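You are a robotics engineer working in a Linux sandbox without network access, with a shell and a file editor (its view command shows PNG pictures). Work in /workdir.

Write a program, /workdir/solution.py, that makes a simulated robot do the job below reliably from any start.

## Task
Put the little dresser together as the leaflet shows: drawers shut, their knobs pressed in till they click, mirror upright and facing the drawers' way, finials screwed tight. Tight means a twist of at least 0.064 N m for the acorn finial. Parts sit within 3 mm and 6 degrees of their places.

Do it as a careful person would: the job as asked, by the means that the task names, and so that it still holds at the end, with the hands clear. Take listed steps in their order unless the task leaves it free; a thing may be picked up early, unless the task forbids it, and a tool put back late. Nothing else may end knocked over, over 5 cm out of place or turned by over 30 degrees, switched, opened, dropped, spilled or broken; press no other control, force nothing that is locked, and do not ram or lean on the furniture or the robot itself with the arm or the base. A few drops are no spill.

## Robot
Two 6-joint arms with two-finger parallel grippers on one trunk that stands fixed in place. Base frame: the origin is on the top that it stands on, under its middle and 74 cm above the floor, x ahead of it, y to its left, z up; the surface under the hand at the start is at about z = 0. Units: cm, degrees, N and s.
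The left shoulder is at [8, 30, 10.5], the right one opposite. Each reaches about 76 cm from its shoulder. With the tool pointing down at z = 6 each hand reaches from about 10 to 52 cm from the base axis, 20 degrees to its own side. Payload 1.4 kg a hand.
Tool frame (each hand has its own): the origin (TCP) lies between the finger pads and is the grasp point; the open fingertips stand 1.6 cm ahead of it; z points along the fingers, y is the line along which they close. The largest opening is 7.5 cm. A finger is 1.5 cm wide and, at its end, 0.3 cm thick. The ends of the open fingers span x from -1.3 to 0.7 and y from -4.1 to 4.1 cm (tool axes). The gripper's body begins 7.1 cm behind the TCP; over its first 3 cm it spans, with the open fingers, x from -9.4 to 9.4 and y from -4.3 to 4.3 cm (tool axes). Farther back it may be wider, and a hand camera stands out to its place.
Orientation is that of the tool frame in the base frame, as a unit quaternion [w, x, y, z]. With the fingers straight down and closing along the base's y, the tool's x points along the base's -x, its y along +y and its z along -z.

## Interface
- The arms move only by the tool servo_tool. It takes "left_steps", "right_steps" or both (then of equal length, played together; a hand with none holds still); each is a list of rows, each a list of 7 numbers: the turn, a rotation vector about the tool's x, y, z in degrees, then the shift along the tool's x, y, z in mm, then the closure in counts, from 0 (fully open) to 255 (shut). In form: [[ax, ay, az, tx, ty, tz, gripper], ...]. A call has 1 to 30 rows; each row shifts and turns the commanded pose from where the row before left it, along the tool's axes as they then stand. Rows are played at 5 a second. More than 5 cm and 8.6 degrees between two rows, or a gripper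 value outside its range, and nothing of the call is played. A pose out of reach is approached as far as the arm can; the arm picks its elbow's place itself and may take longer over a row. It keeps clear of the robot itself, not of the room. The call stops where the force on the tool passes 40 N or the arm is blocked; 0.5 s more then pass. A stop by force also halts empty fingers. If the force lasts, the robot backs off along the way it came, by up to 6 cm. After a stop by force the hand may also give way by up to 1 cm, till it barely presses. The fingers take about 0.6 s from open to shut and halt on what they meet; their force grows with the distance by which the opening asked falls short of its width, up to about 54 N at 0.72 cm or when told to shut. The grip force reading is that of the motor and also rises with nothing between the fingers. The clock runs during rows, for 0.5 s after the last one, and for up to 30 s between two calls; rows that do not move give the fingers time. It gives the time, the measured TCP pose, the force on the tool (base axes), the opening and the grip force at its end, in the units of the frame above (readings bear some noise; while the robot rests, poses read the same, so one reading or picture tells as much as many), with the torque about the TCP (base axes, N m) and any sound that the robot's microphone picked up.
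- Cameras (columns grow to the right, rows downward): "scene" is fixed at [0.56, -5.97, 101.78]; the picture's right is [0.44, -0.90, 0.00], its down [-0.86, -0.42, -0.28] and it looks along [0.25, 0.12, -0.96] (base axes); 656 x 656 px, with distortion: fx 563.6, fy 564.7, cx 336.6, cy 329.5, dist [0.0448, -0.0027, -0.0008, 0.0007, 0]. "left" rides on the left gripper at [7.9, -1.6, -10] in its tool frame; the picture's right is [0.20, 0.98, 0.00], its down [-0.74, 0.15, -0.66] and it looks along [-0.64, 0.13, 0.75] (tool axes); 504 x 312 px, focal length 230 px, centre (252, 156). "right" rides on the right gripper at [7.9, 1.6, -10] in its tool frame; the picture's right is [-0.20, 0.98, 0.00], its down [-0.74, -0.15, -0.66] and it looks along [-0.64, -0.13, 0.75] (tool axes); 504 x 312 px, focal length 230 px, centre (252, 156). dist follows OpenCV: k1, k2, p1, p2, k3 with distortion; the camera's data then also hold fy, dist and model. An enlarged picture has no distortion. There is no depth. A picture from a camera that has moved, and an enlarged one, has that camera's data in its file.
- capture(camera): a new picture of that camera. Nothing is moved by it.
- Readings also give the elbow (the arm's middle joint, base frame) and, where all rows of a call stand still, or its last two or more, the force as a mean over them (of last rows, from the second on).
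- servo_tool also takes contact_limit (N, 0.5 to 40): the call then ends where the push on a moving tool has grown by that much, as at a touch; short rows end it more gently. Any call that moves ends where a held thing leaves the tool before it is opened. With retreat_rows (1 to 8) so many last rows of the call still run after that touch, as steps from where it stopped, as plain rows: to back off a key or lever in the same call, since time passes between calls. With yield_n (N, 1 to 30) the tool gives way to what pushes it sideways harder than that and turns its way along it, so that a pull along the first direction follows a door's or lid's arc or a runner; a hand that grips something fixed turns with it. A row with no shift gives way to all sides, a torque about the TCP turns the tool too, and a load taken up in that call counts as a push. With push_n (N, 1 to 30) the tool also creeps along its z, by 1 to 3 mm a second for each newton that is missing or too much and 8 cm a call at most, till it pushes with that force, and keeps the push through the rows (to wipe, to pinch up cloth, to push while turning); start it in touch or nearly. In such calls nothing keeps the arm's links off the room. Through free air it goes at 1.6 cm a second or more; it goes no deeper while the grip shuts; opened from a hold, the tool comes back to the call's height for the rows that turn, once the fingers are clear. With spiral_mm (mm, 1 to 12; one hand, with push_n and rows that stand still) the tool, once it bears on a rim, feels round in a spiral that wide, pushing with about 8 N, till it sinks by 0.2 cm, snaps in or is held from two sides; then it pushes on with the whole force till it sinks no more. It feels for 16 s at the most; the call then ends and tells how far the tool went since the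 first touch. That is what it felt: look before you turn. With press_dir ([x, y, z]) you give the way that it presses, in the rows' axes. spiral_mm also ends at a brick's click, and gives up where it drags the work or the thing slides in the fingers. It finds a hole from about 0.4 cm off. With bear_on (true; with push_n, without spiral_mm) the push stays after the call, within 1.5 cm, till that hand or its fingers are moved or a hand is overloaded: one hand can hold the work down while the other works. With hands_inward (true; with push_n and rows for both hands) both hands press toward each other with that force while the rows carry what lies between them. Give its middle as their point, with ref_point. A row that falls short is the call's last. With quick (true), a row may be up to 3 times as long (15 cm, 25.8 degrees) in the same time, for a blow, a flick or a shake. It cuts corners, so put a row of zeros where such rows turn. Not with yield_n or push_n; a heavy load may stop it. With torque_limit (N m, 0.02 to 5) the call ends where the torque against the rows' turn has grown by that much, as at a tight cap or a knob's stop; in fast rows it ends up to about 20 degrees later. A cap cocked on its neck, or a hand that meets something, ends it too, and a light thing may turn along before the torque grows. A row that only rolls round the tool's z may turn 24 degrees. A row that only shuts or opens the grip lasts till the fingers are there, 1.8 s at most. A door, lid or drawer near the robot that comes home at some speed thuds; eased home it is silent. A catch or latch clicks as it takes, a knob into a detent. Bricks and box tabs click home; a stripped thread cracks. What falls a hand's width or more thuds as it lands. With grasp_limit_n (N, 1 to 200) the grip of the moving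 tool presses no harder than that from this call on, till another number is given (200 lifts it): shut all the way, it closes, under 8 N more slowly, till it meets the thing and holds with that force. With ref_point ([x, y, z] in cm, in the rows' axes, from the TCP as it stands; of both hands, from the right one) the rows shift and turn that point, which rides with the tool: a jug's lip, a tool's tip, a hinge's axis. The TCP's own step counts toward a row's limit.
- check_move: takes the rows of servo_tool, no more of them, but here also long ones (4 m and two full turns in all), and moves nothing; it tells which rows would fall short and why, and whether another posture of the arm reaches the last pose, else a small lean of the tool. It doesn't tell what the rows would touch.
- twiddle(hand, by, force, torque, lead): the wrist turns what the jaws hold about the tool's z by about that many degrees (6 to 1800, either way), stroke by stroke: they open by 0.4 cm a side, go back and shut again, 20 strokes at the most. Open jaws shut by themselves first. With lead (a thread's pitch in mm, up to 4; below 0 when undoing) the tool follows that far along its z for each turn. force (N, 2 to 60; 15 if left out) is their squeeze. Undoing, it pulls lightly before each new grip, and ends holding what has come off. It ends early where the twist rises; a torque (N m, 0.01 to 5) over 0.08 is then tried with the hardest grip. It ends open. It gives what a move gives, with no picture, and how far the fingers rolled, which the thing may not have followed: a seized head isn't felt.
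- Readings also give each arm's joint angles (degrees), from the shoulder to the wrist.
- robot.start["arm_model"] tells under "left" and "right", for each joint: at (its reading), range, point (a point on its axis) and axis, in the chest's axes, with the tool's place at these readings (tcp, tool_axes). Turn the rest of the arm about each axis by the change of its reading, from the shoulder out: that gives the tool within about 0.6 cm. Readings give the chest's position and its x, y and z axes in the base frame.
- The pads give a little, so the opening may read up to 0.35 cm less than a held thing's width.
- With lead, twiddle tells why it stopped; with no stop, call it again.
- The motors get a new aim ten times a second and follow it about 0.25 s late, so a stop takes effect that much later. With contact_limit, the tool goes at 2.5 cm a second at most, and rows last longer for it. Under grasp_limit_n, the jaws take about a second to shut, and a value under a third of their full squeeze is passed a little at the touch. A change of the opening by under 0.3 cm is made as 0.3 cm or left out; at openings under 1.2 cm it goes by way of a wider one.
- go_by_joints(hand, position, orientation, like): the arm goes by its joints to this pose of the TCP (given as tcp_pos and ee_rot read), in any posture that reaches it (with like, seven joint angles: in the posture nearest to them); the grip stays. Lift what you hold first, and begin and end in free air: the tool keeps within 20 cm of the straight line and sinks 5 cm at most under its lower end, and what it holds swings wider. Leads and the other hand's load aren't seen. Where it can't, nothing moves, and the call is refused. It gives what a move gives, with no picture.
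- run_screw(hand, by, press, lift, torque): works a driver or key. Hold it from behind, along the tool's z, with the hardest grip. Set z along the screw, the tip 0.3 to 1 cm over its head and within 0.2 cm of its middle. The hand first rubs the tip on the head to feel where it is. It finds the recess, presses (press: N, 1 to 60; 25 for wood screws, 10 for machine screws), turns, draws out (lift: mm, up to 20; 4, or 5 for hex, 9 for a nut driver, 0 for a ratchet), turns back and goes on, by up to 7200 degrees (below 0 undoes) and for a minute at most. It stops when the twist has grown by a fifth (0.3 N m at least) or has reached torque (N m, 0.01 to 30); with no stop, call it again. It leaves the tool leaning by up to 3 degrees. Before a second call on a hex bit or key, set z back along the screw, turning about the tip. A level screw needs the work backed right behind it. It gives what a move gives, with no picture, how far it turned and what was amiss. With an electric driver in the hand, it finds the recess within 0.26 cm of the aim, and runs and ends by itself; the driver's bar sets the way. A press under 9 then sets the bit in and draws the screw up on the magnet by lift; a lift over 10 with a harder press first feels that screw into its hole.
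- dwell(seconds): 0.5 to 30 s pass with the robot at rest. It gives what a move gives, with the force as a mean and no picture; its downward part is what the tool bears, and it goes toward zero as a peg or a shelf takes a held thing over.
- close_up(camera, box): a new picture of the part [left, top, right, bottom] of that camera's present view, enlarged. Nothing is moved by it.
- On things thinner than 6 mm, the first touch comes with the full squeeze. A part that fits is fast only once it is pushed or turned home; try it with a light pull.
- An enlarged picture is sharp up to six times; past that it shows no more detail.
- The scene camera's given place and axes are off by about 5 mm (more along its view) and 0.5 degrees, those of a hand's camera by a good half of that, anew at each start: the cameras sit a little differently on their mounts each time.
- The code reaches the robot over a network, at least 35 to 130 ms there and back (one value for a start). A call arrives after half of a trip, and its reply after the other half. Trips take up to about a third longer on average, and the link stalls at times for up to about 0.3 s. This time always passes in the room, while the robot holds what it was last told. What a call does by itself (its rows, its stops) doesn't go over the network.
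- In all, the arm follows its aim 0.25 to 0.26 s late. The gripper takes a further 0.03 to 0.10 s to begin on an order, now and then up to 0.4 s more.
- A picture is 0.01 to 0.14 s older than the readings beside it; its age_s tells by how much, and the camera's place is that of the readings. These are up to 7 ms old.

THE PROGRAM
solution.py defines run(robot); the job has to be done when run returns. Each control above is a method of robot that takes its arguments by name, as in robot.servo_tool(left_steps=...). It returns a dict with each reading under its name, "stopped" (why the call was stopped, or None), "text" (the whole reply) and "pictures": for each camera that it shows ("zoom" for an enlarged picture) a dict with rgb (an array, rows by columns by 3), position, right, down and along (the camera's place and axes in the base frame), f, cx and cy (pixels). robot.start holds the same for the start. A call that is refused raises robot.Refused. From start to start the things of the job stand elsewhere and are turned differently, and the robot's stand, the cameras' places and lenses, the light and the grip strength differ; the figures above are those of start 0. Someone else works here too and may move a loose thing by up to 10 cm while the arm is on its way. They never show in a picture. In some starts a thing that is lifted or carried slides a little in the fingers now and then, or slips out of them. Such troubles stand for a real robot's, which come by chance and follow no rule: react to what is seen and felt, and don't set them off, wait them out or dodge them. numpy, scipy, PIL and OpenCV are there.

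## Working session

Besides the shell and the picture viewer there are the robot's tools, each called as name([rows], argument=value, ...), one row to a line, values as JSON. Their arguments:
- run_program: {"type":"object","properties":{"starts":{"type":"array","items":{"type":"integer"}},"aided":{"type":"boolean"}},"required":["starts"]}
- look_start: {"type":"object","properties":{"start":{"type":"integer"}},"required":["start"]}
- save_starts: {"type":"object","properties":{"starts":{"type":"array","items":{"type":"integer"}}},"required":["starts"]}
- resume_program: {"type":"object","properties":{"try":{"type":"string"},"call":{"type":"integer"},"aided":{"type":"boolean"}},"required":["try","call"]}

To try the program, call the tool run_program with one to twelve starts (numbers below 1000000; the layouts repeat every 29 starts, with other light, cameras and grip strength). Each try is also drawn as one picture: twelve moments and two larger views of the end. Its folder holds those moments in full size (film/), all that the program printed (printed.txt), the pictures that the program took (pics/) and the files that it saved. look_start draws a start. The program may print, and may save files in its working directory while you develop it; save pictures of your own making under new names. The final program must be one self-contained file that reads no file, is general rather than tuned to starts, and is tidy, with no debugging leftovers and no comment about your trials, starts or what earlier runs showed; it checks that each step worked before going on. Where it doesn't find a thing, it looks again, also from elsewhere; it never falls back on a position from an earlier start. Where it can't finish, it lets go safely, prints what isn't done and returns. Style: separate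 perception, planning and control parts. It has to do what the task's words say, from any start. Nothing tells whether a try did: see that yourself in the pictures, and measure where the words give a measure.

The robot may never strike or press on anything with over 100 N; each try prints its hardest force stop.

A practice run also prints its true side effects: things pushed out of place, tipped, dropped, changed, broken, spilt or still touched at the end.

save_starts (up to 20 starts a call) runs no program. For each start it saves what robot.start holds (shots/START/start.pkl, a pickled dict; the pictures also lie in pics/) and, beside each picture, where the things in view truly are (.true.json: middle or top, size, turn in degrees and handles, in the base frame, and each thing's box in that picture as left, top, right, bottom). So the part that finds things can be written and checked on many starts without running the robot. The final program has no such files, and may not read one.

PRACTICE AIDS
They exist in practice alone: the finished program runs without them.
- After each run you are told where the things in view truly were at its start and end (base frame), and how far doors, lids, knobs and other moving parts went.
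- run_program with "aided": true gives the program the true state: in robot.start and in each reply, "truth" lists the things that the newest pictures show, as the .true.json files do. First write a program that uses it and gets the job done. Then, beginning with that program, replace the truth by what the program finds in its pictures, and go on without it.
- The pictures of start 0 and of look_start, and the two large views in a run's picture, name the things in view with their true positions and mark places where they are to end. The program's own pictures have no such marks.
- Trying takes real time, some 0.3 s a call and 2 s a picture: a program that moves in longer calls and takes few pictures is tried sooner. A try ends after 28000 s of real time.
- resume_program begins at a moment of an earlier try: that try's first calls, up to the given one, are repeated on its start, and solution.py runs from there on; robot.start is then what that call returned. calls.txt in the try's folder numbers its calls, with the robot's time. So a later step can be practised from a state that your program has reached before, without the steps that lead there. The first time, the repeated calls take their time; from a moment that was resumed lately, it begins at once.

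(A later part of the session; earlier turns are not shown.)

```bash
cd /workdir; cat src/55_skills.py
```

```text
class Worker:
    """Moves that need both the eyes and the hands: going, looking, taking and putting in."""

    def __init__(self, robot):
        self.link = Link(robot)
        self.bench = Bench(self.link)
        self.planner, self.seat, self.dropped = Planner(self.bench), None, []

    def travel(self, hand, goal, insist=True):
        """Goes round everything to a posture. If need be, the other arm makes way."""
        self.unbrace(hand)
        if insist and not hand.other.load:
            self.make_way(hand, [hand.kinematics.forward(goal)], 1.0)
        for margin, yielding in ((1.5, False), (1.5, True), (0.8, False)):
            if yielding and not (insist and not hand.other.load and self.rest(hand.other)):
                continue
            way = self.planner.room(hand).path(hand.posture, goal, margin)
            if way is not None:
                with contextlib.suppress(Guarded):
                    return hand.follow(way[1:], 0.8)
        raise Trouble(f'the {hand.side} arm found no free way')

    def rest(self, hand):
        """Draws an arm back over its own base. Tells whether it had to move."""
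        self.unbrace(hand)
        if np.abs(hand.posture - REST).max() < 5:
            return False
        self.travel(hand, REST, insist=False)
        return True

    def open_up(self, hand, gap):
        """Sets the gap of an empty hand, after taking it to where there is room for that."""
        self.unbrace(hand)
        back = self.planner.room(hand, gap).way_out(hand.posture, 1.6) if gap > hand.gap + 0.3 else None
        if back is not None and back.any():
            hand.glide(pose(back) @ hand.pose, pace=0.4)
        hand.set_gap(gap)

    def make_way(self, hand, tools, margin=4.0):
        """Sends the other arm to rest unless it is well clear of where a hand is to work."""
        joints = hand.kinematics.solve(np.array(tools))
        if bead_gaps(np.concatenate(hand.body.spheres(joints, hand.gap)[:3], 1), hand.other.bulk()).min() < margin:
            self.rest(hand.other)

    def watch(self, hand, points, **wishes):
        """Takes a hand's camera to where it sees some points. Tells whether there is such a place."""
        goal = self.planner.vantage(hand, points, **wishes)
        if goal is not None and np.abs(goal - hand.posture).max() > 0.2:
            self.travel(hand, goal, insist=False)
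        return goal is not None

    def look(self, hands, subjects, points=None, wide=True, doubt=1.0, also=(), least=0.33):
        """Measures some parts in new pictures, and some more if they show. Tells whether all of the first were seen."""
        views = [self.bench.view(hand) for hand in hands if wide]
        views += [view for view in (self.bench.close_view(hand, points) for hand in hands if points is not None) if view]
        parts = list(dict.fromkeys([*subjects, *also]))
        for part in parts:
            part.loosen(doubt)
        return bool(views) and set(subjects) <= set(self.bench.measure(views, parts, least))

    def free_hands(self, point):
        """The hands that hold nothing, the one nearer to a point first."""
        return sorted((hand for hand in self.link.hands if not hand.load), key=lambda hand: norm(hand.kinematics.points[0] - point))

    def inspect(self, part):
        """Looks at a part from close above, to be sure of it and of how it lies. Tells whether it is there."""
        bench, thought = self.bench, (part.parent, part.local, part.play)
        for hand, toward in itertools.product(self.free_hands(part.middle), (-EZ, EY - EZ)):
            if not self.watch(hand, part.surroundings(1.5), toward=2 * toward, blind=9.0):
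                continue
            wide = bench.view(hand)
            part.loosen(3)
            if part in bench.measure([wide], [part], 0.5) or bench.find(part, [wide], part.middle, 5):
                if not part.kind.turned or part not in bench.loose():
                    return True
                close = bench.close_view(hand, part.surroundings(0.8))
                if close and (bench.lodge(part) or bench.orient(part, [close]) > 0.6):
                    part.loosen(4 if part.play else 1)
                    if part in bench.measure([wide, close], [part], 0.5):
                        return True
            part.known, (part.parent, part.local, part.play) = True, thought
        part.known = False
        return False

    def search(self, part):
        """Looks for a part with every camera from afar, then in its holders, then over each stretch of the bench in turn."""
        bench, last, shunned, part.known = self.bench, part.middle, [], False
        for hand in self.link.hands:
            self.rest(hand)
        if self.spot(part, bench.all_views(), bench.board.middle, 48, shunned):
            return
        for frame, play in bench.holders(part):
            part.ride(bench.board, frame, play)
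            if self.inspect(part):
                return
        stretches = apply(bench.board.pose, [(x, y, 0) for x in (0, 18, -18, 35, -35) for y in (-14, -1, 12)])
        for middle in sorted(stretches, key=lambda point: norm(point - last)):
            hand = self.free_hands(middle)[0]
            if (self.watch(hand, middle + 7 * np.array([EX, -EX, EY, -EY]), toward=-2 * EZ)
                    and self.spot(part, [bench.view(hand)], middle, 18, shunned)):
                return
        raise Trouble(f'the {part.name} was not found')

    def spot(self, part, views, middle, radius, shunned):
        """Inspects what looks like a part in some views, near a point. False leads join the shunned places."""
        self.bench.measure(views)
        views = [view.frozen() for view in views]
        for _ in range(3):
            if not self.bench.find(part, views, middle, radius, shunned):
                break
            shunned.append(part.middle)
            if self.inspect(part):
                return True
        return False

    def locate(self, part):
        """Makes sure of where a part lies."""
        if not (part.known and self.inspect(part)):
            self.search(part)

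    def review(self):
        """Looks whether the loose things are still where they were, and finds those that are not. Returns the ones that moved."""
        places = {part: part.middle for part in self.bench.missing(self.bench.loose())}
        for part in places:
            self.locate(part)
        return [part for part, place in places.items() if norm(part.middle - place) > 1.5]

    def take(self, part, choice, force=30):
        """Closes a hand on a part, looking at it on the way in."""
        hand, grip = choice.hand, choice.grip
        part.place(choice.start)
        planned = part.pose
        for first in (True, False):
            self.make_way(hand, [planned @ grip.tool])
            self.open_up(hand, grip.width + self.planner.SPARE)
            back = self.planner.room(hand).retreat(hand.kinematics.solve(planned @ grip.tool), 3.5)
            self.travel(hand, hand.reach(pose(back) @ planned @ grip.tool))
            postures = np.array([hand.joints, hand.other.joints])
            for moved in self.review() if first else []:
                raise Trouble(f'the {moved.name} has been moved')
            if np.abs(postures - [hand.joints, hand.other.joints]).max() < 1:
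                break
            part.place(planned)
        for first in (True, False):
            near = apply(part.pose, grip.point + 2.2 * np.array(list(itertools.product((-1, 1), repeat=3))))
            if not self.look([hand], [part], near if not first or part.kind.turned else None, first, 1.0 if first else 0.4, least=0.48):
                self.locate(part)
                raise Trouble(f'the {part.name} is not where it was')
            if first:
                hand.glide(pose(unit(back) * max(norm(back) - 1.6, 1.9)) @ part.pose @ grip.tool)
        hand.settle(part.pose @ grip.tool, tolerance=0.15 if part.kind.turned else 0.2, tries=3 + 2 * part.kind.turned)
        for rise in (0.05, 0.1, 0.2, 0.3):
            shut = moved_beads(hand.pose[None], finger_beads(grip.width - PAD_GIVE))
            if box_gaps(shut, self.planner.obstacles([part]))[0] < 0.2:
                hand.glide(shift(z=rise) @ part.pose @ grip.tool)
        hand.set_gap(0, force)
        if not -0.55 < hand.gap - grip.width < 0.3:
            self.let_go(hand, grip.width)
            self.locate(part)
            raise Trouble(f'the fingers missed the {part.name}')
        held = inverse(hand.pose) @ part.pose
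        axis, point = held[:3, :3] @ grip.axis, apply(held, grip.point)
        held = shift(y=-point[1]) @ turn_about(point, np.cross(axis, EY), angle_between(axis, EY)) @ held
        part.ride(hand.node, hand.pose @ held, ((0.2, 0.08, 0.2), (1.5, 3.0, 1.5)), inverse(held))
        hand.load = part

    def lift(self, hand):
        """Raises what a hand has taken, a little at first in case the fingers have caught something fixed."""
        low = hand.pose
        hand.glide(shift(z=1.5) @ low, pace=0.2, free=False)
        if hand.pose[2, 3] < low[2, 3] + 0.5 and np.abs(hand.push).max() > 0.7:
            name = hand.load.name
            self.let_go(hand)
            raise Trouble(f'the {name} would not lift')
        hand.glide(shift(z=LIFT) @ low, pace=0.3)

    def let_go(self, hand, width=None, retreat=None):
        """Opens the fingers a little and draws them off whatever they held, through some poses if given."""
        part, hand.load = hand.load, None
        if part and part.parent is hand.node:
            part.lay(self.bench.resting(part))
        hand.relax()
        hand.set_gap(min((width or hand.gap + 0.2) + self.planner.SPARE, OPEN))
        hand.glide(*retreat or [pose(self.planner.room(hand).retreat(hand.posture, 2.0)) @ hand.pose], pace=0.4)

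    def set_down(self, hand, end):
        part = hand.load
        self.make_way(hand, [end @ inverse(part.local)])
        self.travel(hand, hand.reach(shift(z=2.5) @ end @ inverse(part.local)))
        if not any(self.look([hand], [part], part.corners, doubt=doubt) for doubt in (1, 4)):
            raise Trouble(f'the {part.name} is not in the hand as it should be')
        hand.settle(shift(z=0.5) @ end @ inverse(part.local), tolerance=0.12)
        hand.glide(shift(z=-0.05) @ end @ inverse(part.local), pace=0.08, free=False)
        part.lay(end)
        self.let_go(hand)

    def move(self, part, choice):
        """Takes a part and sets it down elsewhere."""
        self.take(part, choice)
        self.lift(choice.hand)
        self.set_down(choice.hand, choice.end)

    def nudge(self, part):
        """Pushes a finial out of a place where no grip fits."""
        plan, thought = part.kind is FINIAL and self.planner.sweep(part), part.middle
        if not plan:
            raise Trouble(f'the {part.name} cannot be brought into reach')
        hand, tools = plan
        self.make_way(hand, tools)
        self.unbrace(hand)
        hand.set_gap(0, 15)
        self.travel(hand, hand.reach(shift(z=2.5) @ tools[0]))
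        if self.look([hand], [part], part.surroundings(1.5), least=0.48):
            start, end = shift(*(part.middle - thought)[:2]) @ tools
            hand.glide(shift(z=2.0) @ start, start)
            hand.glide(end, pace=0.06, free=False)
            part.lay(pose((end - start)[:3, 3] * 0.7) @ part.pose)
            hand.glide(shift(z=3.0) @ blend(start, end, 0.85))

    def put_away(self, hand):
        """Sets a hand's load down on a free place. Tells whether there is one that suits the grip."""
        end = self.planner.drop_off(hand)
        if end is not None:
            self.set_down(hand, end)
        return end is not None

    def pick_up(self, part, ends, hands, liking, force):
        """Gets a part into a hand, with a grip that suits some poses. If need be, it is first set down elsewhere."""
        for hand in self.link.hands:
            choice = hand.load is part and hand in hands and self.planner.go_on(hand, ends, liking)
            if choice:
                return choice
            if hand.load and not self.put_away(hand):
                raise Trouble(f'there is no place for the {hand.load.name}')
        for _ in range(4):
            if not part.known or part.parent is None:
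                self.locate(part)
            choice = self.planner.choose(part, ends, hands, liking)
            if choice:
                self.take(part, choice, force)
                self.lift(choice.hand)
                return choice
            choice = self.planner.station(part, ends, hands, liking, self.planner.work_zones([])[:1])
            if choice:
                self.move(part, choice)
            else:
                self.nudge(part)
        raise Trouble(f'no grip suits the {part.name}')

    def fetch(self, seat, hands, hover, until, liking=None, force=30, aside=np.eye(4)):
        """Carries a part to its line, hover short of the seat, in a grip that lets it go in as far as until."""
        choice = self.pick_up(seat.part, [seat.pose(hover) @ aside, seat.pose(until)], hands, liking, force)
        hand, self.seat, seat.until = choice.hand, seat, until
        seat.local = seat.local @ inverse(seat.pose(until)) @ choice.end
        if seat.cornered:
            self.planner.pick_corner(hand, seat)
        self.make_way(hand, [seat.tool(short) for short in (hover, until)])
        goal = seat.pose(hover) @ aside @ inverse(seat.part.local)
        if distance(hand.pose, goal)[0] < 3.5 and distance(hand.pose, goal)[1] < 15:
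            hand.glide(goal)
        else:
            self.travel(hand, hand.reach(goal))
        return hand

    @staticmethod
    def swept(hand, tools, gap):
        """Spheres that fill an arm at some poses of its tool: as they lie, and as the robot reads them."""
        joints = hand.reach(tools)
        return [np.concatenate(hand.body.spheres(postures, gap)[:parts], 1).reshape(-1, 4)
                for postures, parts in ((joints, 3), (joints - hand.offsets.at(tools), 2))]

    def watch_entry(self, hand, seat, **wishes):
        """Brings the other hand's camera to where it sees a held part enter."""
        ahead = self.swept(hand, [seat.tool(seat.depth + 0.6, 1, 1), seat.tool(0)], hand.gap + 1.5)
        self.watch(hand.other, seat.landmarks(), spheres=ahead, **wishes)

    def brace(self, hand, seat, spheres, force, **wishes):
        """Holds the chest down with a hand's shut fingers, clear of some spheres. Tells whether there is room to."""
        self.unbrace(hand)
        if hand.gap > 0.2:
            hand.set_gap(0, 15)
        goal = self.planner.brace(hand, seat, spheres, **wishes)
        if goal is None:
            return False
        local = inverse(self.bench.chest.pose) @ hand.kinematics.forward(goal)
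        self.travel(hand, hand.reach(shift(z=2.0) @ self.bench.chest.pose @ local), insist=False)
        if not self.look([hand], [self.bench.chest]) and self.bench.missing([self.bench.chest]):
            raise Trouble('the chest is not where it was')
        hand.bracing = self.bench.chest.pose @ local
        hand.glide(hand.bracing, pace=0.12, free=False)
        hand.press(hand.bracing, -force * EZ, apply(hand.bracing, FINGERTIP))
        return True

    @staticmethod
    def unbrace(hand):
        if hand.bracing is not None:
            hand.bracing = None
            hand.relax()
            hand.glide(shift(z=2.0) @ hand.pose, pace=0.3)

    def check(self, seat, first=False, hands=None, least=0.33):
        """Measures a part against its seat, with both hands' cameras unless told otherwise."""
        subjects = [seat.part] + (self.bench.posts if seat.part is self.bench.mirror else [seat.base])
        carriers = [node for node in seat.base.chain() if node is not self.bench.board]
        if seat.base in self.bench.posts:
            carriers += self.bench.posts + [self.bench.mirror]
        if not any(self.look(hands or self.link.hands, subjects, seat.landmarks(1.2), wide, doubt, carriers, least)
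                   for wide, doubt in ((first, 1.0 if first else 0.5), (True, 3.0))):
            raise Trouble(f'the {seat.part.name} or its seat is not where it was')

    def size_up(self, hand, seat):
        """Measures a held part before it goes in, and sets it down again if the fingers would be in its way."""
        self.check(seat, first=True)
        if box_gaps(moved_beads(seat.tool(seat.until)[None], finger_beads(hand.gap)), self.planner.obstacles())[0] < 0.1:
            self.unbrace(hand.other)
            self.put_away(hand)
            raise Trouble(f'the {seat.part.name} sits badly in the hand')

    def line_up(self, hand, seat, *stage, tolerance=0.1):
        """Brings a held part to a stage of its way, in free air."""
        for _ in range(3):
            hand.settle(seat.tool(*stage), apply(seat.pose(*stage), seat.tip), tolerance, 3)
            self.check(seat)
            aim = seat.pose(*stage)
            miss = apply(aim, seat.tip) - apply(seat.part.pose, seat.tip)
            if norm(np.cross(miss, seat.way_in)) < 1.3 * tolerance and norm(miss) < 0.25 and seat.part.angle_to(aim) < 2:
                break

    def enter(self, hand, seat, force):
        """Lets a held part find its opening, with a light push that sways more and more."""
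        self.size_up(hand, seat)
        for _ in range(8):
            self.line_up(hand, seat, seat.depth + 0.35, 1, 1)
            hand.glide(seat.tool(seat.depth - 0.15, 1, 1), pace=0.06, free=False)
            for sway in (0.1, 0.25, 0.45):
                if seat.short() > seat.depth - 0.28:
                    hand.press(seat.tool(min(seat.short(), seat.depth) - 0.2), force * seat.way_in, seat.entry, sway, 14)
            if seat.depth - seat.catch - 0.1 < seat.short() < seat.depth - 0.2:
                hand.press(seat.tool(seat.depth - seat.catch - 0.3), force * seat.way_in, seat.entry, 0.1, 12)
            if self.caught(hand, seat):
                return
        raise Trouble(f'the {seat.part.name} would not go in')

    def hook_in(self, hand, seat, force, forces=()):
        """Lands a held part on its leading corner, draws that against the walls, sinks it and sets the part straight.

        With further forces, it is pushed home as well."""
        self.size_up(hand, seat)
        for share in (0.4, 0.3, 0.5) * 3:
            self.line_up(hand, seat, seat.depth + 0.6, 1, 1, tolerance=0.12)
            tip, down = apply(seat.pose(seat.depth), seat.tip), force * seat.way_in
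            drawing = -share * force * seat.pose()[:3, :3] @ seat.inward
            hand.glide(seat.tool(seat.depth - 0.3, 1, 1), pace=0.06, free=False)
            hand.press(seat.tool(seat.depth - 0.35, 1, 1), 0.4 * down, tip, rows=5)
            hand.press(seat.tool(seat.depth - 0.4, -0.4, 1), 0.4 * down + drawing, tip, rows=10)
            for stage, sway in (((seat.depth - 0.6, -0.4, 1), 0.2), ((seat.depth - 0.7, -0.4, 0), 0.1)):
                if norm(seat.aside()) < 0.8:
                    hand.press(seat.tool(*stage), down + 0.7 * drawing, tip, sway, 14)
            if self.caught(hand, seat):
                if not forces or self.push_home(hand, seat, forces):
                    return
                self.draw_back(hand, seat)
        raise Trouble(f'the {seat.part.name} would not go in')

    def caught(self, hand, seat):
        """Tells whether a held part has found its opening. If not, it is drawn back."""
        self.check(seat)
        if seat.caught:
            return True
        self.draw_back(hand, seat)
        return False

    @staticmethod
    def draw_back(hand, seat):
        hand.relax()
        hand.glide(pose((seat.short(seat.tip) - seat.depth - 0.5) * seat.way_in) @ hand.pose, pace=0.12, free=False)

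    def push_home(self, hand, seat, forces):
        """Pushes a held part on, harder and harder. Tells whether it is then seen in its place."""
        for force in forces:
            hand.press(seat.tool(-0.05), force * seat.way_in, seat.entry, 0.15, 12)
            self.check(seat)
            if seat.short() < (0.1 if force < 10 else 0.2) or seat.short() > seat.depth - 0.2:
                break
        return seat.short() < 0.3 and seat.part.angle_to(seat.pose()) < 3.5

    def leave(self, hand, seat, retreat=None):
        """Lets go of a part in its seat."""
        seat.part.ride(seat.base, seat.pose(max(seat.short(), 0)), seat.play, pose(seat.mouth))
        self.let_go(hand, retreat=retreat)

    def stroke(self, hand, finial, swing, squeeze):
        """Grips a finial, swings round it, opens and comes back. Returns the torque at the end of the swing, or None if it missed."""
        tools, gap, torque = pose(apply(finial.pose, finial.kind.head)) @ np.array(swing), hand.gap, None
        hand.settle(tools[0], tolerance=0.22, tries=2)
        try:
            hand.set_gap(0, squeeze)
            if hand.gap > 2.0:
                hand.glide(*tools[1:], pace=1.1, free=False)
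                torque = np.mean([self.link.call('dwell', seconds=0.5)[hand.side + '_moment'][2] for _ in range(1 + 2 * (squeeze > 10))])
        finally:
            hand.set_gap(round(gap, 1))
        if torque is not None:
            hand.glide(*tools[::-1], pace=1.3)
        return torque

    def ease_off(self):
        """Takes all strain off the hands, and draws them and their loads back from the dresser."""
        for hand in sorted(self.link.hands, key=lambda hand: hand.bracing is not None):
            part, seat = hand.load, self.seat
            hand.relax()
            self.unbrace(hand)
            if part is self.bench.chest:
                self.let_go(hand)
            elif part and hand.gap < 0.3:
                part.lay(self.bench.resting(part))
                hand.load, part.known = None, False
                self.dropped.append(part)
            elif part and seat and seat.part is part and -1 < seat.short() < seat.depth + 0.3 and norm(seat.aside()) < 1.5:
                self.draw_back(hand, seat)

    def recover(self, afresh):
        """Sees how things stand after trouble. Afresh, what the hands hold is set down to be taken anew."""
        self.ease_off()
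        while self.dropped:
            self.search(self.dropped.pop())
        self.review()
        for hand in self.link.hands:
            if afresh and hand.load:
                self.put_away(hand)
```

```bash
cd /workdir; cat src/50_control.py
```

```text
# ======================================================================================================
# Control: moving soft arms exactly
# ======================================================================================================

STIFFNESS = np.radians([80.0, 80.0, 80.0, 10.0, 10.0, 10.0])


class Trouble(Exception):
    """A step did not work."""


class Blocked(Trouble):
    """The robot has cut a move short."""


class Guarded(Blocked):
    """The robot has cut a move short to keep clear of itself."""


class Offsets:
    """How far the true joint angles lie from their readings, in a state of posture, travel and push.

    A Gaussian process with shares for the joints' zeros, the arm's footing, bending, play and give under load."""

    ZEROS, BENDING, PLAY, GIVE = np.array([1.5, 1.5, 1.5, 1.5, 1.5, 2.0]), 0.33, 0.13, 0.07
    FOOTING = np.r_[0.65, 0.65, 0.5, np.radians([0.5, 0.5, 0.5])]

    def __init__(self, kinematics):
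        self.kinematics, self.samples, self.rest = kinematics, [], np.zeros(6)

    def state(self, joints, travel, push):
        """Rows of joint values: the three given, then what each error of the footing amounts to."""
        lever = pose(self.kinematics.points[0] - self.kinematics.forward(joints)[:3, 3])
        footing = np.linalg.lstsq(self.kinematics.jacobian(joints), twist_matrix(lever) * self.FOOTING, rcond=1e-3)[0]
        return np.vstack([joints, travel, push, footing.T])

    def _kernel(self, a, b):
        apart = a[:, None, :3] - b[None, :, :3]
        near = np.exp(-0.5 * np.sum((apart[:, :, 0] / (35, 30, 30, 35, 35, 70)) ** 2, 2))
        values = self.ZEROS ** 2 + self.BENDING ** 2 * near[..., None] + self.PLAY ** 2 * np.exp(-np.abs(apart[:, :, 1]) / 1.5)
        values += self.GIVE ** 2 * a[:, None, 2] * b[None, :, 2] * np.exp(-np.abs(apart[:, :, 2]) / 6)
        blocks = np.einsum('abi,ij->aibj', values, np.eye(6)) + np.einsum('aki,bkj->aibj', a[:, 3:], b[:, 3:])
        return blocks.reshape(6 * len(a), 6 * len(b))

    def predict(self, state):
        mean, prior = self.rest - self.GIVE * state[2], self._kernel(state[None], state[None])
        if not self.samples:
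            return mean, prior
        cross = self._kernel(state[None], self.states)
        return mean + cross @ self.weights, prior - cross @ self.precision @ cross.T

    def at(self, tools):
        """The shares of the zeros and the footing, at true poses of the tool."""
        if not self.samples:
            return np.zeros(np.shape(tools)[:-2] + (6,))
        weights, solve = self.weights.reshape(-1, 6), self.kinematics.solve
        error = self.FOOTING * np.einsum('bkj,bj->k', self.states[:, 3:], weights)
        undoing = turn_about(self.kinematics.points[0], error[3:], -np.degrees(norm(error[3:]))) @ pose(-error[:3])
        footing = np.nan_to_num(wrap(solve(tools) - solve(undoing @ tools)))
        return self.rest + self.ZEROS ** 2 * weights.sum(0) + np.clip(footing, -12, 12)

    def learn(self, state, before, after):
        """Keeps what a picture added, given the mean and covariance before and after it."""
        (mean, cov), (new_mean, new_cov) = before, after
        information = np.linalg.inv(new_cov) - np.linalg.inv(cov)
        pull = np.linalg.solve(new_cov, new_mean) - np.linalg.solve(cov, mean) + information @ (self.GIVE * state[2])
        fading = np.linalg.inv(np.eye(6) + information * 0.03 ** 2)
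        information, pull = fading @ information, fading @ pull
        if self.samples and norm(self.samples[-1][0][:3] - state[:3]) < 0.3:
            _, earlier, earlier_pull = self.samples.pop()
            information, pull = information + earlier, pull + earlier_pull
        self.samples.append((state, information, pull))
        if len(self.samples) > 30:
            postures = np.array([sample[0][0] for sample in self.samples])
            self.samples.pop(int(np.argmin([np.abs(postures[i + 1:] - postures[i]).max(1).min() for i in range(26)])))
        self.states, information = np.array([s[0] for s in self.samples]), block_diag(*[s[1] for s in self.samples])
        gain = np.linalg.inv(np.eye(len(information)) + information @ self._kernel(self.states, self.states))
        self.weights, self.precision = gain @ np.concatenate([s[2] for s in self.samples]), gain @ information
        self.rest = self.rest + new_mean - self.predict(state)[0]


class Leads:
    """How far a command has to run ahead of each joint: its sag, and its friction in the way that it moves."""

    def __init__(self):
        self.values = np.c_[np.zeros(6), (0.4, 0.75, 0.9, 1.0, 0.8, 0.85)]
        self.cov = np.tile(np.diag([0.5 ** 2, 0.2 ** 2]), (6, 1, 1))

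    @property
    def friction(self):
        return self.values[:, 1]

    def lead(self, ways):
        return self.values[:, 0] + self.friction * ways

    def unsettle(self, degrees):
        self.cov[:, 0, 0] += degrees ** 2

    def learn(self, joint, way, lead):
        row = np.array([1.0, way])
        gain = self.cov[joint] @ row / (row @ self.cov[joint] @ row + 0.15 ** 2)
        self.values[joint] += gain * np.clip(lead - row @ self.values[joint], -1.5, 1.5)
        self.cov[joint] -= np.outer(gain, row @ self.cov[joint]) - np.diag([0.05 ** 2, 0.02 ** 2])


class Link:
    """The robot's calls. Every reply brings both hands up to date."""

    def __init__(self, robot):
        self.robot, self.sounds = robot, []
        self.left, self.right = self.hands = [Hand(self, side, robot.start) for side in ('left', 'right')]

    def call(self, name, **arguments):
        try:
            reply = getattr(self.robot, name)(**arguments)
        except self.robot.Refused as refusal:
            raise Trouble(f'{name} was refused: {refusal}') from refusal
        for hand in self.hands:
            hand.read(reply)
        self.sounds += re.findall(r'\w+', str(reply.get('heard') or '').lower())
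        return reply

    def heard(self, *words):
        return any(word in self.sounds for word in words)

    def picture(self, camera, box=None):
        if box is None:
            return self.call('capture', camera=camera)['pictures'][camera]
        return self.call('close_up', camera=camera, box=[float(side) for side in box])['pictures']['zoom']

    def play(self, commands, **options):
        """Plays lists of commanded postures, one for each hand that moves."""
        aims = {hand: hand.aims(postures) for hand, postures in commands.items()}
        count = max(len(poses) for poses in aims.values())
        for start in range(0, count - 1, 30):
            chunks = {hand: (poses + poses[-1:] * count)[start:min(start + 31, count)] for hand, poses in aims.items()}
            reply = self.call('servo_tool', **{hand.side + '_steps': hand.rows(poses) for hand, poses in chunks.items()}, **options)
            short = re.search(r'row (\d+): ([^;]*); short by ([\d.]+) cm and ([\d.]+) deg', str(reply.get('text', '')))
            for hand, poses in chunks.items():
                hand.command = poses[-1]
                hand.locate()
                if reply.get('stopped'):
                    hand.aim_anew(hand.kinematics.forward(hand.joints))
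                elif short and 'meet' in short[2]:
                    ends = poses[int(short[1]) - 1:int(short[1]) + 1]
                    missing = np.max(np.array(short.groups()[2:], float) / np.maximum(distance(*ends), 1e-3))
                    hand.aim_anew(blend(*ends, 1 - min(missing, 1)))
                elif short:
                    hand.aim_anew(hand.command if np.abs(hand.push).max() < 5 else hand.kinematics.forward(hand.joints))
            if reply.get('stopped'):
                raise Blocked(f'a move was stopped: {reply["stopped"]}')
            if short and ('meet' in short[2] or float(short[3]) > 1):
                raise Guarded(f'a move was cut short: {short[2]}')


class Hand:
    """One arm. Postures and poses that it is given are true ones; it allows for its offsets, sag and friction."""

    def __init__(self, link, side, start):
        self.link, self.side = link, side
        self.kinematics = Kinematics(start['arm_model'][side], np.array(start['chest position']))
        self.offsets, self.leads, self.travel, self.closure = Offsets(self.kinematics), Leads(), np.zeros(6), 0
        self.joints = self.kinematics.from_readings(start[side + '_joint angles'])
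        self.node, self.gap, self.load = Node(side + ' hand'), None, None
        self.command, self.bracing, self.bent = self.kinematics.forward(self.joints), None, np.zeros(6)
        self.read(start)
        self.camera = Node(side + ' camera', inverse(self.command) @ camera_pose(start['pictures'][side]), parent=self.node)
        self.camera.doubt(0.2, 0.3)
        self.body = Body(self.kinematics, self.camera.local[1, 3])

    @property
    def other(self):
        return self.link.right if self is self.link.left else self.link.left

    @property
    def pose(self):
        return self.node.pose

    @property
    def posture(self):
        return self.joints + self.offset

    def read(self, reply):
        if self.side + '_joint angles' not in reply:
            return
        joints = self.kinematics.from_readings(reply[self.side + '_joint angles'])
        gap = float(reply[self.side + '_finger_gap'])
        if gap != self.gap:
            self.gap, self.node.shape = gap, finger_shape(gap)
        self.travel = self.travel + np.abs(joints - self.joints)
        self.joints = joints
        self.locate()

    @property
    def push(self):
        """By how much each joint's command leads beyond what friction explains."""
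        lead = np.nan_to_num(self.kinematics.solve(self.command) - self.joints - self.leads.lead(0))
        return lead - np.clip(lead, -self.leads.friction, self.leads.friction)

    @property
    def state(self):
        return self.offsets.state(self.joints, self.travel, self.push)

    def locate(self):
        self.offset, self.offset_cov = self.offsets.predict(self.state)
        self.node.local = self.kinematics.forward(self.posture)
        jacobian = self._tool_jacobian()
        self.node.cov = jacobian @ self.offset_cov @ jacobian.T

    def distrust(self):
        """Widens the doubt about its pose, until the next reading."""
        self.offset_cov, self.node.cov = 6 * self.offset_cov, 6 * self.node.cov

    def _tool_jacobian(self):
        axes = self.pose[:3, :3].T
        return block_diag(axes, axes) @ self.kinematics.jacobian(self.posture)

    def learn(self, cov):
        """Takes in the pose that a fit has given the hand's node."""
        back = np.linalg.inv(self._tool_jacobian())
        after = self.offset + back @ difference(self.kinematics.forward(self.posture), self.pose), back @ cov @ back.T
        self.offsets.learn(self.state, (self.offset, self.offset_cov), after)
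        self.locate()

    def reach(self, tool):
        """The posture for a pose of the tool, or the nearest that the joints allow; likewise for a list of poses."""
        tools = np.reshape(tool, (-1, 4, 4))
        return self.kinematics.nearest(tools, self.offsets.at(tools)).reshape(np.shape(tool)[:-2] + (6,))

    def slack(self, tools):
        """Degrees left to the nearest joint limit at some poses of the tool."""
        return self.kinematics.slack(self.kinematics.solve(tools) - self.offsets.at(tools))

    def spheres(self):
        """The arm with the gripper's body, and the fingers."""
        arm, gripper, fingers, _ = self.body.spheres(self.posture[None], self.gap)
        return np.vstack([arm[0], gripper[0]]), fingers[0]

    def as_read(self):
        """The arm with the gripper's body where the robot takes them to be, and where they are commanded."""
        postures = np.array([self.joints] + [self.kinematics.solve(self.command)] * bool(self.push.any()))
        return np.concatenate(self.body.spheres(postures, self.gap)[:2], 1).reshape(-1, 4)

    def bulk(self):
        """Spheres that fill all of it, with its load."""
        arm, fingers = self.spheres()
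        load = moved_beads(self.load.pose[None], self.load.kind.beads)[0, ::3] if self.load else np.zeros((0, 4))
        return np.vstack([arm, fingers[::2], load])

    def aims(self, postures):
        """Commanded poses, from the present one through some postures, at most a row apart."""
        aims, limits = [self.command], self.kinematics.limits
        for goal in self.kinematics.forward(np.clip(np.atleast_2d(postures), limits[:, 0] + 0.3, limits[:, 1] - 0.3)):
            cm, degrees = distance(aims[-1], goal)
            aims += [blend(aims[-1], goal, share) for share in np.linspace(0, 1, int(max(cm / 4.8, degrees / 8.4)) + 2)[1:]]
        return aims

    def rows(self, aims):
        steps = [difference(a, b) for a, b in zip(aims, aims[1:])]
        return [np.r_[np.degrees(step[3:]), 10 * step[:3]].tolist() + [self.closure] for step in steps]

    def aim_anew(self, command):
        """Gives the command as a whole pose, for the robot has changed it on the way."""
        self.command = command
        self.locate()
        self.leads.unsettle(1.0)
        orientation = np.roll(Rotation.from_matrix(command[:3, :3]).as_quat(), 1)
        with contextlib.suppress(Trouble):
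            self.link.call('go_by_joints', hand=self.side, position=command[:3, 3].tolist(), orientation=orientation.tolist())

    def bending(self, force, point=None):
        """The lead of each joint that makes the tool press with a force (N, base axes) at a point."""
        arm = np.zeros(3) if point is None else point - self.pose[:3, 3]
        return np.degrees(self.kinematics.jacobian(self.posture).T @ np.r_[force, np.cross(arm, force)]) / 100 / STIFFNESS

    def commands(self, postures):
        """Commands that make the joints pass through true postures, and the way that each joint moves."""
        shares = np.linspace(0, 1, len(postures))[:, None]
        moved = np.abs(np.diff(np.vstack([self.posture, postures]), axis=0)).sum(0)
        offsets = self.offsets.at(self.kinematics.forward(postures)) + self.offset - self.offsets.at(self.pose)
        final = self.offsets.predict(self.offsets.state(postures[-1] - offsets[-1], self.travel + moved, self.push))[0]
        aims = postures - offsets - shares * (final - offsets[-1])
        padded = np.vstack([self.joints, aims, aims[-1]])
        ways = np.clip((padded[2:] - padded[:-2]) / 0.02, -1, 1) * (moved > 0.1)
        ways[-1] = ways[max(len(ways) - 2, 0)]
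        staying = np.clip(self.kinematics.solve(self.command), *(self.joints + self.leads.lead(way) for way in (-0.6, 0.6)))
        return np.where(moved > 0.1, aims + self.leads.lead(ways), staying), ways

    def follow(self, way, pace=1.0, free=True):
        """Goes along a list of postures. A move through free air also teaches the leads."""
        postures = paced(self.kinematics, np.vstack([self.posture, way]), pace)
        commands, ways = self.commands(postures)
        start, wanted, self.bent = self.joints, postures[-1] - self.posture, np.zeros(6)
        self.link.play({self: np.vstack([commands, commands[-1]])})
        if free and np.abs(self.push).max() > 3.5:
            self.aim_anew(self.kinematics.forward(self.joints + self.leads.lead(0)))
            raise Blocked(f'something holds the {self.side} arm back')
        if free:
            self.leads.unsettle(min(0.4, 0.1 + 0.01 * norm(self.joints - start)))
            steady = np.all(ways[-4:] * ways[-1] > 0.5, 0) & (np.abs(wanted) > 0.1)
            for joint in np.flatnonzero(steady):
                self.leads.learn(joint, np.sign(ways[-1, joint]), commands[-1, joint] - self.joints[joint])

    def line(self, *tools):
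        """Postures along straight lines through tool poses."""
        line = [self.pose]
        for tool in tools:
            cm, degrees = distance(line[-1], tool)
            line += [blend(line[-1], tool, share) for share in np.linspace(0, 1, int(max(cm, degrees / 4)) + 2)[1:]]
        way = self.reach(line[1:])
        if not np.isfinite(way).all() or distance(self.kinematics.forward(way[-1]), tools[-1])[0] > 1.5:
            raise Trouble('a pose is out of reach')
        return way

    def glide(self, *tools, pace=0.25, free=True):
        self.follow(self.line(*tools), pace, free)

    def settle(self, tool, point=None, tolerance=0.08, tries=4):
        """Glides to a pose, and again while a point that rides with the tool (base frame, as it will lie) is off."""
        local = np.zeros(3) if point is None else apply(inverse(tool), point)
        for _ in range(tries):
            if norm(apply(self.pose, local) - apply(tool, local)) < tolerance and distance(self.pose, tool)[1] < 1.2:
                break
            self.glide(tool)

    def pressing(self, tool, force, point, sway=0.0, rows=8):
        """Commands that go to a pose while the push at a point grows to a force. Sway circles it sideways."""
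        shares = np.linspace(0, 1, rows + 1)[1:]
        across = unit(np.cross(force, (0.8, 0.1, 0.6)))
        angles, radii = np.arange(rows) * np.radians(55), sway * np.minimum(np.minimum(3 * shares, 6 * (1 - shares)), 1)
        circle = radii[:, None] * (np.outer(np.cos(angles), across) + np.outer(np.sin(angles), np.cross(unit(force), across)))
        tools = [pose(aside) @ blend(self.pose, tool, min(2 * share, 1)) for aside, share in zip(circle, shares)]
        before, self.bent = self.bent, self.bending(force, point)
        return self.commands(self.reach(tools))[0] + before + np.outer(shares, self.bent - before)

    def press(self, *arguments, **options):
        commands = self.pressing(*arguments, **options)
        self.link.play({self: np.vstack([commands, commands[-1]])})

    def easing(self):
        """Commands that take the push off every joint."""
        now, slack, self.bent = self.kinematics.solve(self.command), self.joints + self.leads.lead(0), np.zeros(6)
        return np.linspace(now, slack, int(np.abs(slack - now).max() / 2.5) + 3)[1:]

    def relax(self):
        self.link.play({self: self.easing()})

    def set_gap(self, gap, force=None):
        """Opens or shuts the fingers, pressing no harder than force."""
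        self.closure = int(np.clip(round((1 - (gap + 0.04) / OPEN) * 255), 0, 255)) if gap > 0 else 255
        options = {} if force is None else {'grasp_limit_n': force}
        self.link.play({self: [self.kinematics.solve(self.command)] * 2}, **options)
```

```bash
cd /workdir; cat src/60_job.py
```

```text
# ======================================================================================================
# The job
# ======================================================================================================

TIGHT = 0.1  # N m: the twist to be felt on a finial, with a margin over the 0.064 asked for
SETBACKS = (Trouble, ArithmeticError, LookupError, TypeError, ValueError, StopIteration)


class Job(Worker):
    """The leaflet's steps. After trouble each is begun again, and goes on from what has been reached."""

    def __init__(self, robot):
        super().__init__(robot)
        self.shutting, self.clicked = {}, []

    def survey(self):
        bench = self.bench
        if not bench.board.known:
            views = bench.find_board()
            if bench.find(bench.chest, views, bench.board.middle, 14):
                for finial in bench.finials:
                    bench.find(finial, views, apply(bench.board.pose, (25, -5, 0)), 24)
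        if not bench.chest.known:
            self.search(bench.chest)
        for finial in sorted(bench.finials, key=lambda part: not part.known):
            with contextlib.suppress(Trouble):
                self.locate(finial)

    def set_chest(self):
        """Slides the chest to where both arms can work on it, with its front toward the robot."""
        chest = self.bench.chest
        if not chest.known:
            self.search(chest)
        for _ in range(6):
            route = self.planner.chest_route()
            self.clear(self.planner.work_zones(route))
            if not route:
                return
            choice = self.planner.drag(route)
            if choice is None:
                raise Trouble('the chest cannot be reached')
            hand = choice.hand
            self.take(chest, choice, 45)
            self.make_way(hand, [frame @ choice.grip.tool for frame in choice.end[::4]])
            hand.glide(*[frame @ inverse(chest.local) for frame in choice.end], pace=0.5, free=False)
            self.let_go(hand)
            if not self.look([hand], [chest], doubt=2, least=0.48):
                self.locate(chest)

    def clear(self, zones):
        """Moves the parts that lie about out of some zones, where a hand can get at them."""
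        for part in self.bench.loose()[1:]:
            if part.parent is None and box_gaps(moved_beads(part.pose[None], part.kind.beads), zones)[0] < 0.3:
                self.locate(part)
                choice = self.planner.station(part, zones=zones)
                if choice:
                    self.move(part, choice)

    def drawer_seat(self, index):
        return Seat(self.bench.drawers[index], self.bench.chest, shift((5.3, -5.3)[index], -5.635, 4.02), EY, (0, 9.63, 0), 9.63,
                    0.8, ((0.06, 0.4, 0.08), (0.5, 0.3, 0.6)), (1.5, 0, 0), (0, 0, 0.1))

    def put_drawer(self, index):
        seat, hand = self.drawer_seat(index), self.link.left
        if seat.part.parent is seat.base:
            return self.shut_again(seat)
        self.fetch(seat, [hand], seat.depth + 1.8, 3.0)
        grip = inverse(seat.part.local)
        lifting = [shift(z=rise) @ turn_about((0, -0.25, 2.1), EX, lean) @ grip for rise, lean in ((1.5, 5), (3.0, 15), (4.2, 25))]
        shutting = self.shutting[seat.part] = shift(0, -1.25, 1.0) @ turn(EX, 25) @ pose(axes=grip[:3, :3]) @ pose(-FINGERTIP)
        ahead = [seat.pose(3.0) @ tool for tool in [grip] + lifting] + [seat.pose() @ shutting]
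        self.hold_chest(hand.other, seat, self.swept(hand, ahead, 3.0), 14)
        self.enter(hand, seat, 1.5)
        for short in (6.0, 3.0):
            hand.glide(seat.tool(short), pace=0.15, free=False)
            if seat.short() > short + 0.5:
                hand.press(seat.tool(short), 1.5 * seat.way_in, seat.entry, 0.3, 14)
                hand.relax()
        self.check(seat)
        if seat.short() > 5:
            raise Trouble('the drawer jams')
        seat.local = shift(z=-0.15) @ seat.local
        self.leave(hand, seat, [seat.part.pose @ tool for tool in lifting])
        self.check(seat, first=True)
        return self.shut_drawer(hand, seat, shutting)

    def hold_chest(self, *arguments, **wishes):
        if not self.brace(*arguments, **wishes):
            raise Trouble('there is no room to hold the chest down')

    def shut_drawer(self, hand, seat, shutting):
        """Pushes a drawer in with the shut fingers, which have a given pose in its frame."""
        before = seat.pose(seat.short() + 0.9) @ shutting
        hand.glide(shift(z=max(hand.pose[2, 3] - before[2, 3], 2.2)) @ before)
        hand.set_gap(0, 15)
        hand.glide(before)
        hand.glide(seat.pose() @ shutting, pace=0.12, free=False)
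        for force in (3, 7, 12):
            hand.press(seat.pose() @ shutting, force * seat.way_in, apply(seat.pose() @ shutting, FINGERTIP))
            seat.part.place(seat.pose(np.clip((seat.pose() @ shutting - hand.pose)[:3, 3] @ seat.way_in, 0, 3)))
            hand.relax()
            self.check(seat, first=True)
            if seat.short() < 0.15:
                break
        hand.glide(seat.pose(1.5) @ shutting, shift(z=2.5) @ seat.pose(1.5) @ shutting)
        self.unbrace(hand.other)
        if seat.short() > 0.25:
            raise Trouble('the drawer would not shut')

    def shut_again(self, seat):
        """Looks at a drawer in the chest, and shuts it, beside its knob, if it stands open."""
        hand, seat.local = self.link.left, shift(z=-0.15) @ seat.local
        self.rest(hand.other)
        self.watch(hand, apply(seat.part.pose, list(itertools.product((-5, 5), (-3, 0), (-2, 2)))), toward=seat.way_in - EZ)
        if not any(self.look([hand], [seat.part, seat.base], doubt=doubt) for doubt in (1, 4)):
            raise Trouble('the drawer is not where it was')
        if seat.short() > 0.2:
            shutting = shift(x=-2.8) @ self.shutting[seat.part]
            self.travel(hand, hand.reach(shift(z=4) @ seat.pose(seat.short() + 0.9) @ shutting))
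            self.hold_chest(hand.other, seat, self.swept(hand, [seat.pose() @ shutting], 3.0), 14)
            self.shut_drawer(hand, seat, shutting)

    def check_drawers(self):
        for index in (0, 1):
            self.shut_again(self.drawer_seat(index))

    def knob_seat(self, index):
        return Seat(self.bench.knobs[index], self.bench.drawers[index], shift(0, -0.99, 0.1) @ turn(EX, -90), EZ, (0, 0, 0.88), 0.88,
                    0.3, ((0.02, 0.02, 0.2), (1.0, 1.0, 0)))

    def put_knob(self, index):
        """Sets a knob into its hole and presses it home. One that is in the hole already is gripped anew there."""
        seat, hand = self.knob_seat(index), self.link.left

        def liking(tool):
            along = tool[:3, 2] @ seat.way_in
            return 2 * along if along > 0.6 else -99

        if seat.part in self.clicked:
            return
        entered = seat.part.parent is seat.base
        if entered:
            choice = self.planner.choose(seat.part, [], [hand], liking)
            if choice is None:
                raise Trouble('the knob cannot be reached')
            self.take(seat.part, choice, 54)
            seat.local = seat.local @ turn(EZ, yaw_of(inverse(seat.pose()) @ seat.part.pose))
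        else:
            self.fetch(seat, [hand], seat.depth + 1.6, 0, liking, 54)
        try:
            self.hold_chest(hand.other, seat, self.swept(hand, [seat.tool(0)], 3.5), 22)
            self.link.sounds.clear()
            if not entered:
                self.enter(hand, seat, 2.0)
            self.click_in(hand, seat)
        finally:
            if hand.load and seat.caught:
                self.leave(hand, seat)
        self.check(seat)
        self.unbrace(hand.other)

    def click_in(self, hand, seat):
        """Presses a knob harder and harder till it is heard. The other hand bears down and pushes back."""
        other = hand.other
        with contextlib.suppress(Blocked):
            for force in (5, 8, 11, 14, 16, 18, 21):
                holding = -max(22, 10 + force) * EZ - 0.7 * max(force - 7, 0) * seat.way_in
                self.link.play({hand: hand.pressing(seat.tool(0), force * seat.way_in, seat.entry, 0.05, 10),
                                other: other.pressing(other.bracing, holding, apply(other.bracing, FINGERTIP))})
                if self.link.heard('snap', 'click'):
                    break
                self.check(seat)
        self.link.play({hand: hand.easing(), other: other.easing()})
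        if not self.link.heard('snap', 'click'):
            raise Trouble('the knob did not click')
        self.clicked.append(seat.part)
        self.check(seat)

    def rail_seat(self):
        return Seat(self.bench.rail, self.bench.chest, shift(0, 2.07, 6.6), -EZ, (0, 0, 0), 0.8, 0.4,
                    ((0.05, 0.05, 0.1), (3.0, 0.5, 0.4)), (11, 3.2, 0), (0.35, 0.3, 0), (6.0, 0.4, 0))

    def post_seat(self, index):
        return Seat(self.bench.posts[index], self.bench.chest, flat((-8.8, 8.8)[index], 2.07, 6.64, 180 * index), -EZ, (0, 0, 0), 1.95, 0.5,
                    ((0.03, 0.03, 0.15), (1.0, 1.0, 1.5)), (7, 7, 0), (0.35, 0.35, 0), (0.6, 0.6, 0))

    def put_tenon(self, seat):
        """Sets the rail or a post into the chest's top, while the other hand holds the chest down and watches."""
        if seat.part.parent is seat.base:
            return
        hand = self.fetch(seat, self.link.hands, seat.depth + 2.0, 0, force=54)
        ahead = self.swept(hand, [seat.tool(seat.depth + 0.6, 1, 1), seat.tool(0)], hand.gap + 1.5)
        across = seat.entry - hand.camera.pose[:3, 3]
        braced = self.brace(hand.other, seat, ahead, 16, blind=5.0, across=across)
        if not braced:
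            self.watch_entry(hand, seat, across=across)
        self.hook_in(hand, seat, 5.0 if braced else 2.2, (5, 10, 15, 20, 27))
        self.leave(hand, seat)
        self.check(seat)
        self.unbrace(hand.other)

    def mirror_seat(self):
        return Seat(self.bench.mirror, self.bench.chest, shift(0, 2.11, 10.84), -EZ, (0, -0.04, 7.52), 2.73, 0.6,
                    ((0.1, 0.08, 0.05), (9.0, 0.3, 0.4)), (0, 2.5, 0), (0.1, 0, 0), (7.9, 0, 0))

    def put_mirror(self):
        seat, axes = self.mirror_seat(), self.bench.chest.pose[:3, :3]
        if seat.part.parent is seat.base:
            return
        hover = seat.depth + 0.8
        hand = self.fetch(seat, self.link.hands, hover, 0, force=45, aside=shift(y=-3.0))
        self.watch_entry(hand, seat, across=axes[:, 0], toward=axes[:, 1])
        self.check(seat, first=True)
        self.pass_between(hand, seat, hover)
        self.hook_in(hand, seat, 1.5)
        self.line_up(hand, seat, 1.7)
        hand.glide(seat.tool(0), pace=0.08, free=False)
        if not self.push_home(hand, seat, (1.5, 3, 6)):
            raise Trouble('the mirror would not go into its cradles')
        self.leave(hand, seat)
        seat.part.pivot = pose(MIRROR_PINS)
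        self.check(seat, first=True)

    def pass_between(self, hand, seat, hover):
        """Brings the mirror in between the cradles from the front."""
        for _ in range(5):
            for _ in range(2):
                hand.settle(seat.pose(hover) @ shift(y=-1.7) @ inverse(seat.part.local), tries=3)
                self.check(seat)
            hand.glide(seat.tool(hover), pace=0.12, free=False)
            self.check(seat)
            if norm(seat.aside()) < 0.5 and seat.part.angle_to(seat.pose()) < 3:
                return
        raise Trouble('the mirror would not pass between the posts')

    def finial_seat(self, index):
        """The seat on a post for the finial that is on it, or else for one that is held or lies nearest."""
        post = self.bench.posts[index]
        finial = min((part for part in self.bench.finials if part.parent is not self.bench.posts[1 - index]),
                     key=lambda part: (part.parent is None, not part.known, norm(part.middle - post.middle)))
        return Seat(finial, post, shift(z=14.45), -EZ, (0, 0, 0), 1.05, 0.22, ((0.03, 0.03, 0.2), (1.5, 1.5, 0)))

    def put_finial(self, index):
        seat = self.finial_seat(index)
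        if seat.part.parent is not seat.base:
            hand = self.fetch(seat, self.link.hands, seat.depth + 1.8, 0.6, force=20)
            self.watch_entry(hand, seat, across=seat.entry - hand.camera.pose[:3, 3])
            self.enter(hand, seat, 1.5)
            hand.press(seat.tool(seat.short() - 0.2), 4 * seat.way_in, seat.entry, 0.1, 10)
            self.leave(hand, seat)
        self.screw_down(self.link.hands[index], seat)

    def screw_down(self, hand, seat):
        """Turns a finial down its stud. Once it is tight, the fingers slip on it at a twist that their squeeze sets."""
        bench, finial, gap = self.bench, seat.part, 3.6
        swing = self.planner.swing(hand, finial, gap)
        if len(swing) < 8:
            raise Trouble('there is no room to turn the finial')
        tools = pose(apply(finial.pose, finial.kind.head)) @ np.array(swing)
        self.make_way(hand, tools[::3])
        self.open_up(hand, gap)
        self.travel(hand, hand.reach(shift(z=3.0) @ tools[0] @ shift(z=-1.0)))
        self.hold_chest(hand.other, seat, self.swept(hand, tools[::3], gap), 16, blind=0.0)
        heights, idle, tight, squeeze = [], [], 0, 18
        for _ in range(1100 // len(swing)):
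            if not any(self.look([hand], [finial], seat.landmarks(2.0), wide, doubt, [bench.chest, bench.mirror] + bench.posts)
                       for wide, doubt in ((not heights, 0.6), (True, 2.0))):
                raise Trouble('the finial is not on its stud')
            heights.append(seat.short())
            running = len(idle) < 3 or 0.14 < heights[-1] < heights[-4] - 0.03
            torque = self.stroke(hand, finial, swing, 8 if running else squeeze)
            if torque is not None and running:
                idle.append(torque)
            elif torque is not None:
                tight = tight + 1 if torque - np.median(idle[-6:]) > TIGHT else 0
                squeeze = min(squeeze + (heights[-1] < 0.2), 40)
            if tight == 2:
                break
        hand.glide(shift(z=3.0) @ hand.pose @ shift(z=-1.0), pace=0.4)
        self.unbrace(hand.other)
        if tight < 2 or heights[-1] > 0.25:
            raise Trouble('the finial would not screw down')

    def mirror_lean(self):
        return np.degrees(difference(self.bench.chest.pose, self.bench.mirror.pose)[3])

    def set_upright(self):
        """Stands the hung mirror upright, and looks from the side whether it stays so."""
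        seat, lean = self.mirror_seat(), 9.0
        mirror, ahead = seat.part, seat.base.pose[:3, 1]
        choice = self.planner.choose(mirror, [seat.pose()], self.link.hands)
        if choice is None:
            raise Trouble('the mirror cannot be reached')
        hand = choice.hand
        for count in range(7):
            self.watch(hand.other, mirror.surroundings(0), across=ahead,
                       spheres=self.swept(hand, [shift(z=rise) @ seat.pose() @ choice.grip.tool for rise in (0, 4)], 4.6))
            for _ in range(2):
                self.check(seat, first=True, hands=[hand.other], least=0.42)
            if abs(self.mirror_lean()) < 2.2 + 0.4 * count:
                return
            lean = float(np.clip(lean - 0.7 * self.mirror_lean() * (count > 0), 0, 15))
            choice.start = mirror.pose
            self.take(mirror, choice, 20)
            self.rehang(hand, seat, lean)
            self.link.call('dwell', seconds=12)
        raise Trouble('the mirror will not stay upright')

    def rehang(self, hand, seat, lean):
        """Sets the mirror's pins down against the rear cheeks of the cradles, which keep it from rolling backward."""
        aim = seat.pose() @ shift(y=0.55) @ turn_about(MIRROR_PINS, EX, lean) @ inverse(seat.part.local)
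        try:
            hand.relax()
            hand.glide(shift(z=0.3) @ hand.pose, shift(z=0.3) @ aim, pace=0.08, free=False)
            hand.glide(shift(z=-0.15) @ aim, pace=0.05, free=False)
        finally:
            hand.load = None
            seat.part.ride(seat.base, seat.pose(), seat.play, pose(MIRROR_PINS))
            hand.relax()
            for gap in (1.7, 2.3, 3.2, 4.2):
                hand.set_gap(gap)
        hand.glide(pose(self.planner.room(hand).retreat(hand.posture, 2.5)) @ hand.pose, pace=0.3)

    def clear_hands(self):
        for hand in self.link.hands:
            self.rest(hand)

    def steps(self):
        def both(name, action):
            return [(f'{name} {index + 1}', functools.partial(action, index)) for index in (0, 1)]

        return [('survey', self.survey), ('chest', self.set_chest), *both('drawer', self.put_drawer), *both('knob', self.put_knob),
                ('rail', lambda: self.put_tenon(self.rail_seat())), *both('post', lambda index: self.put_tenon(self.post_seat(index))),
                ('mirror', self.put_mirror), *both('finial', self.put_finial), ('drawers shut', self.check_drawers),
                ('mirror upright', self.set_upright), ('hands clear', self.clear_hands)]

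    def attempt(self, name, step):
        """Does a step. After trouble it sees how things stand, and tries again."""
        for count in range(5):
            try:
                if count:
                    self.recover(afresh=count > 1)
                    self.regain_chest()
                return step()
            except SETBACKS as trouble:
                print(f'{name}: {trouble}')
        raise Trouble(f'{name} failed')

    def regain_chest(self):
        """Sets the chest back if it has been moved, as long as it can be taken by its sockets."""
        bench = self.bench
        if bench.board.known and not any(post.parent is bench.chest for post in bench.posts) and len(self.planner.chest_route()) > 6:
            if all(not hand.load or self.put_away(hand) for hand in self.link.hands):
                self.set_chest()

    def give_up(self):
        """Sets down what the hands hold, and takes them clear."""
        for action in (self.ease_off, *(functools.partial(self.unload, hand) for hand in self.link.hands), self.clear_hands):
            with contextlib.suppress(*SETBACKS):
                action()

    def unload(self, hand):
        if hand.load and not self.put_away(hand):
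            part = hand.load
            spot = next(places[0] for places in itertools.islice(self.planner.places(part), 1, None) if places)
            level = apply(spot, part.shape.middle) - part.middle
            self.set_down(hand, shift(*level[:2], BOARD_TOP - part.corners[:, 2].min()) @ part.pose)


def run(robot):
    job = Job(robot)
    steps = job.steps()
    for index, (name, step) in enumerate(steps):
        try:
            job.attempt(name, step)
        except Trouble:
            job.give_up()
            print('Not done:', ', '.join(name for name, _ in steps[index:]))
            return
    print('The dresser is assembled.')
```

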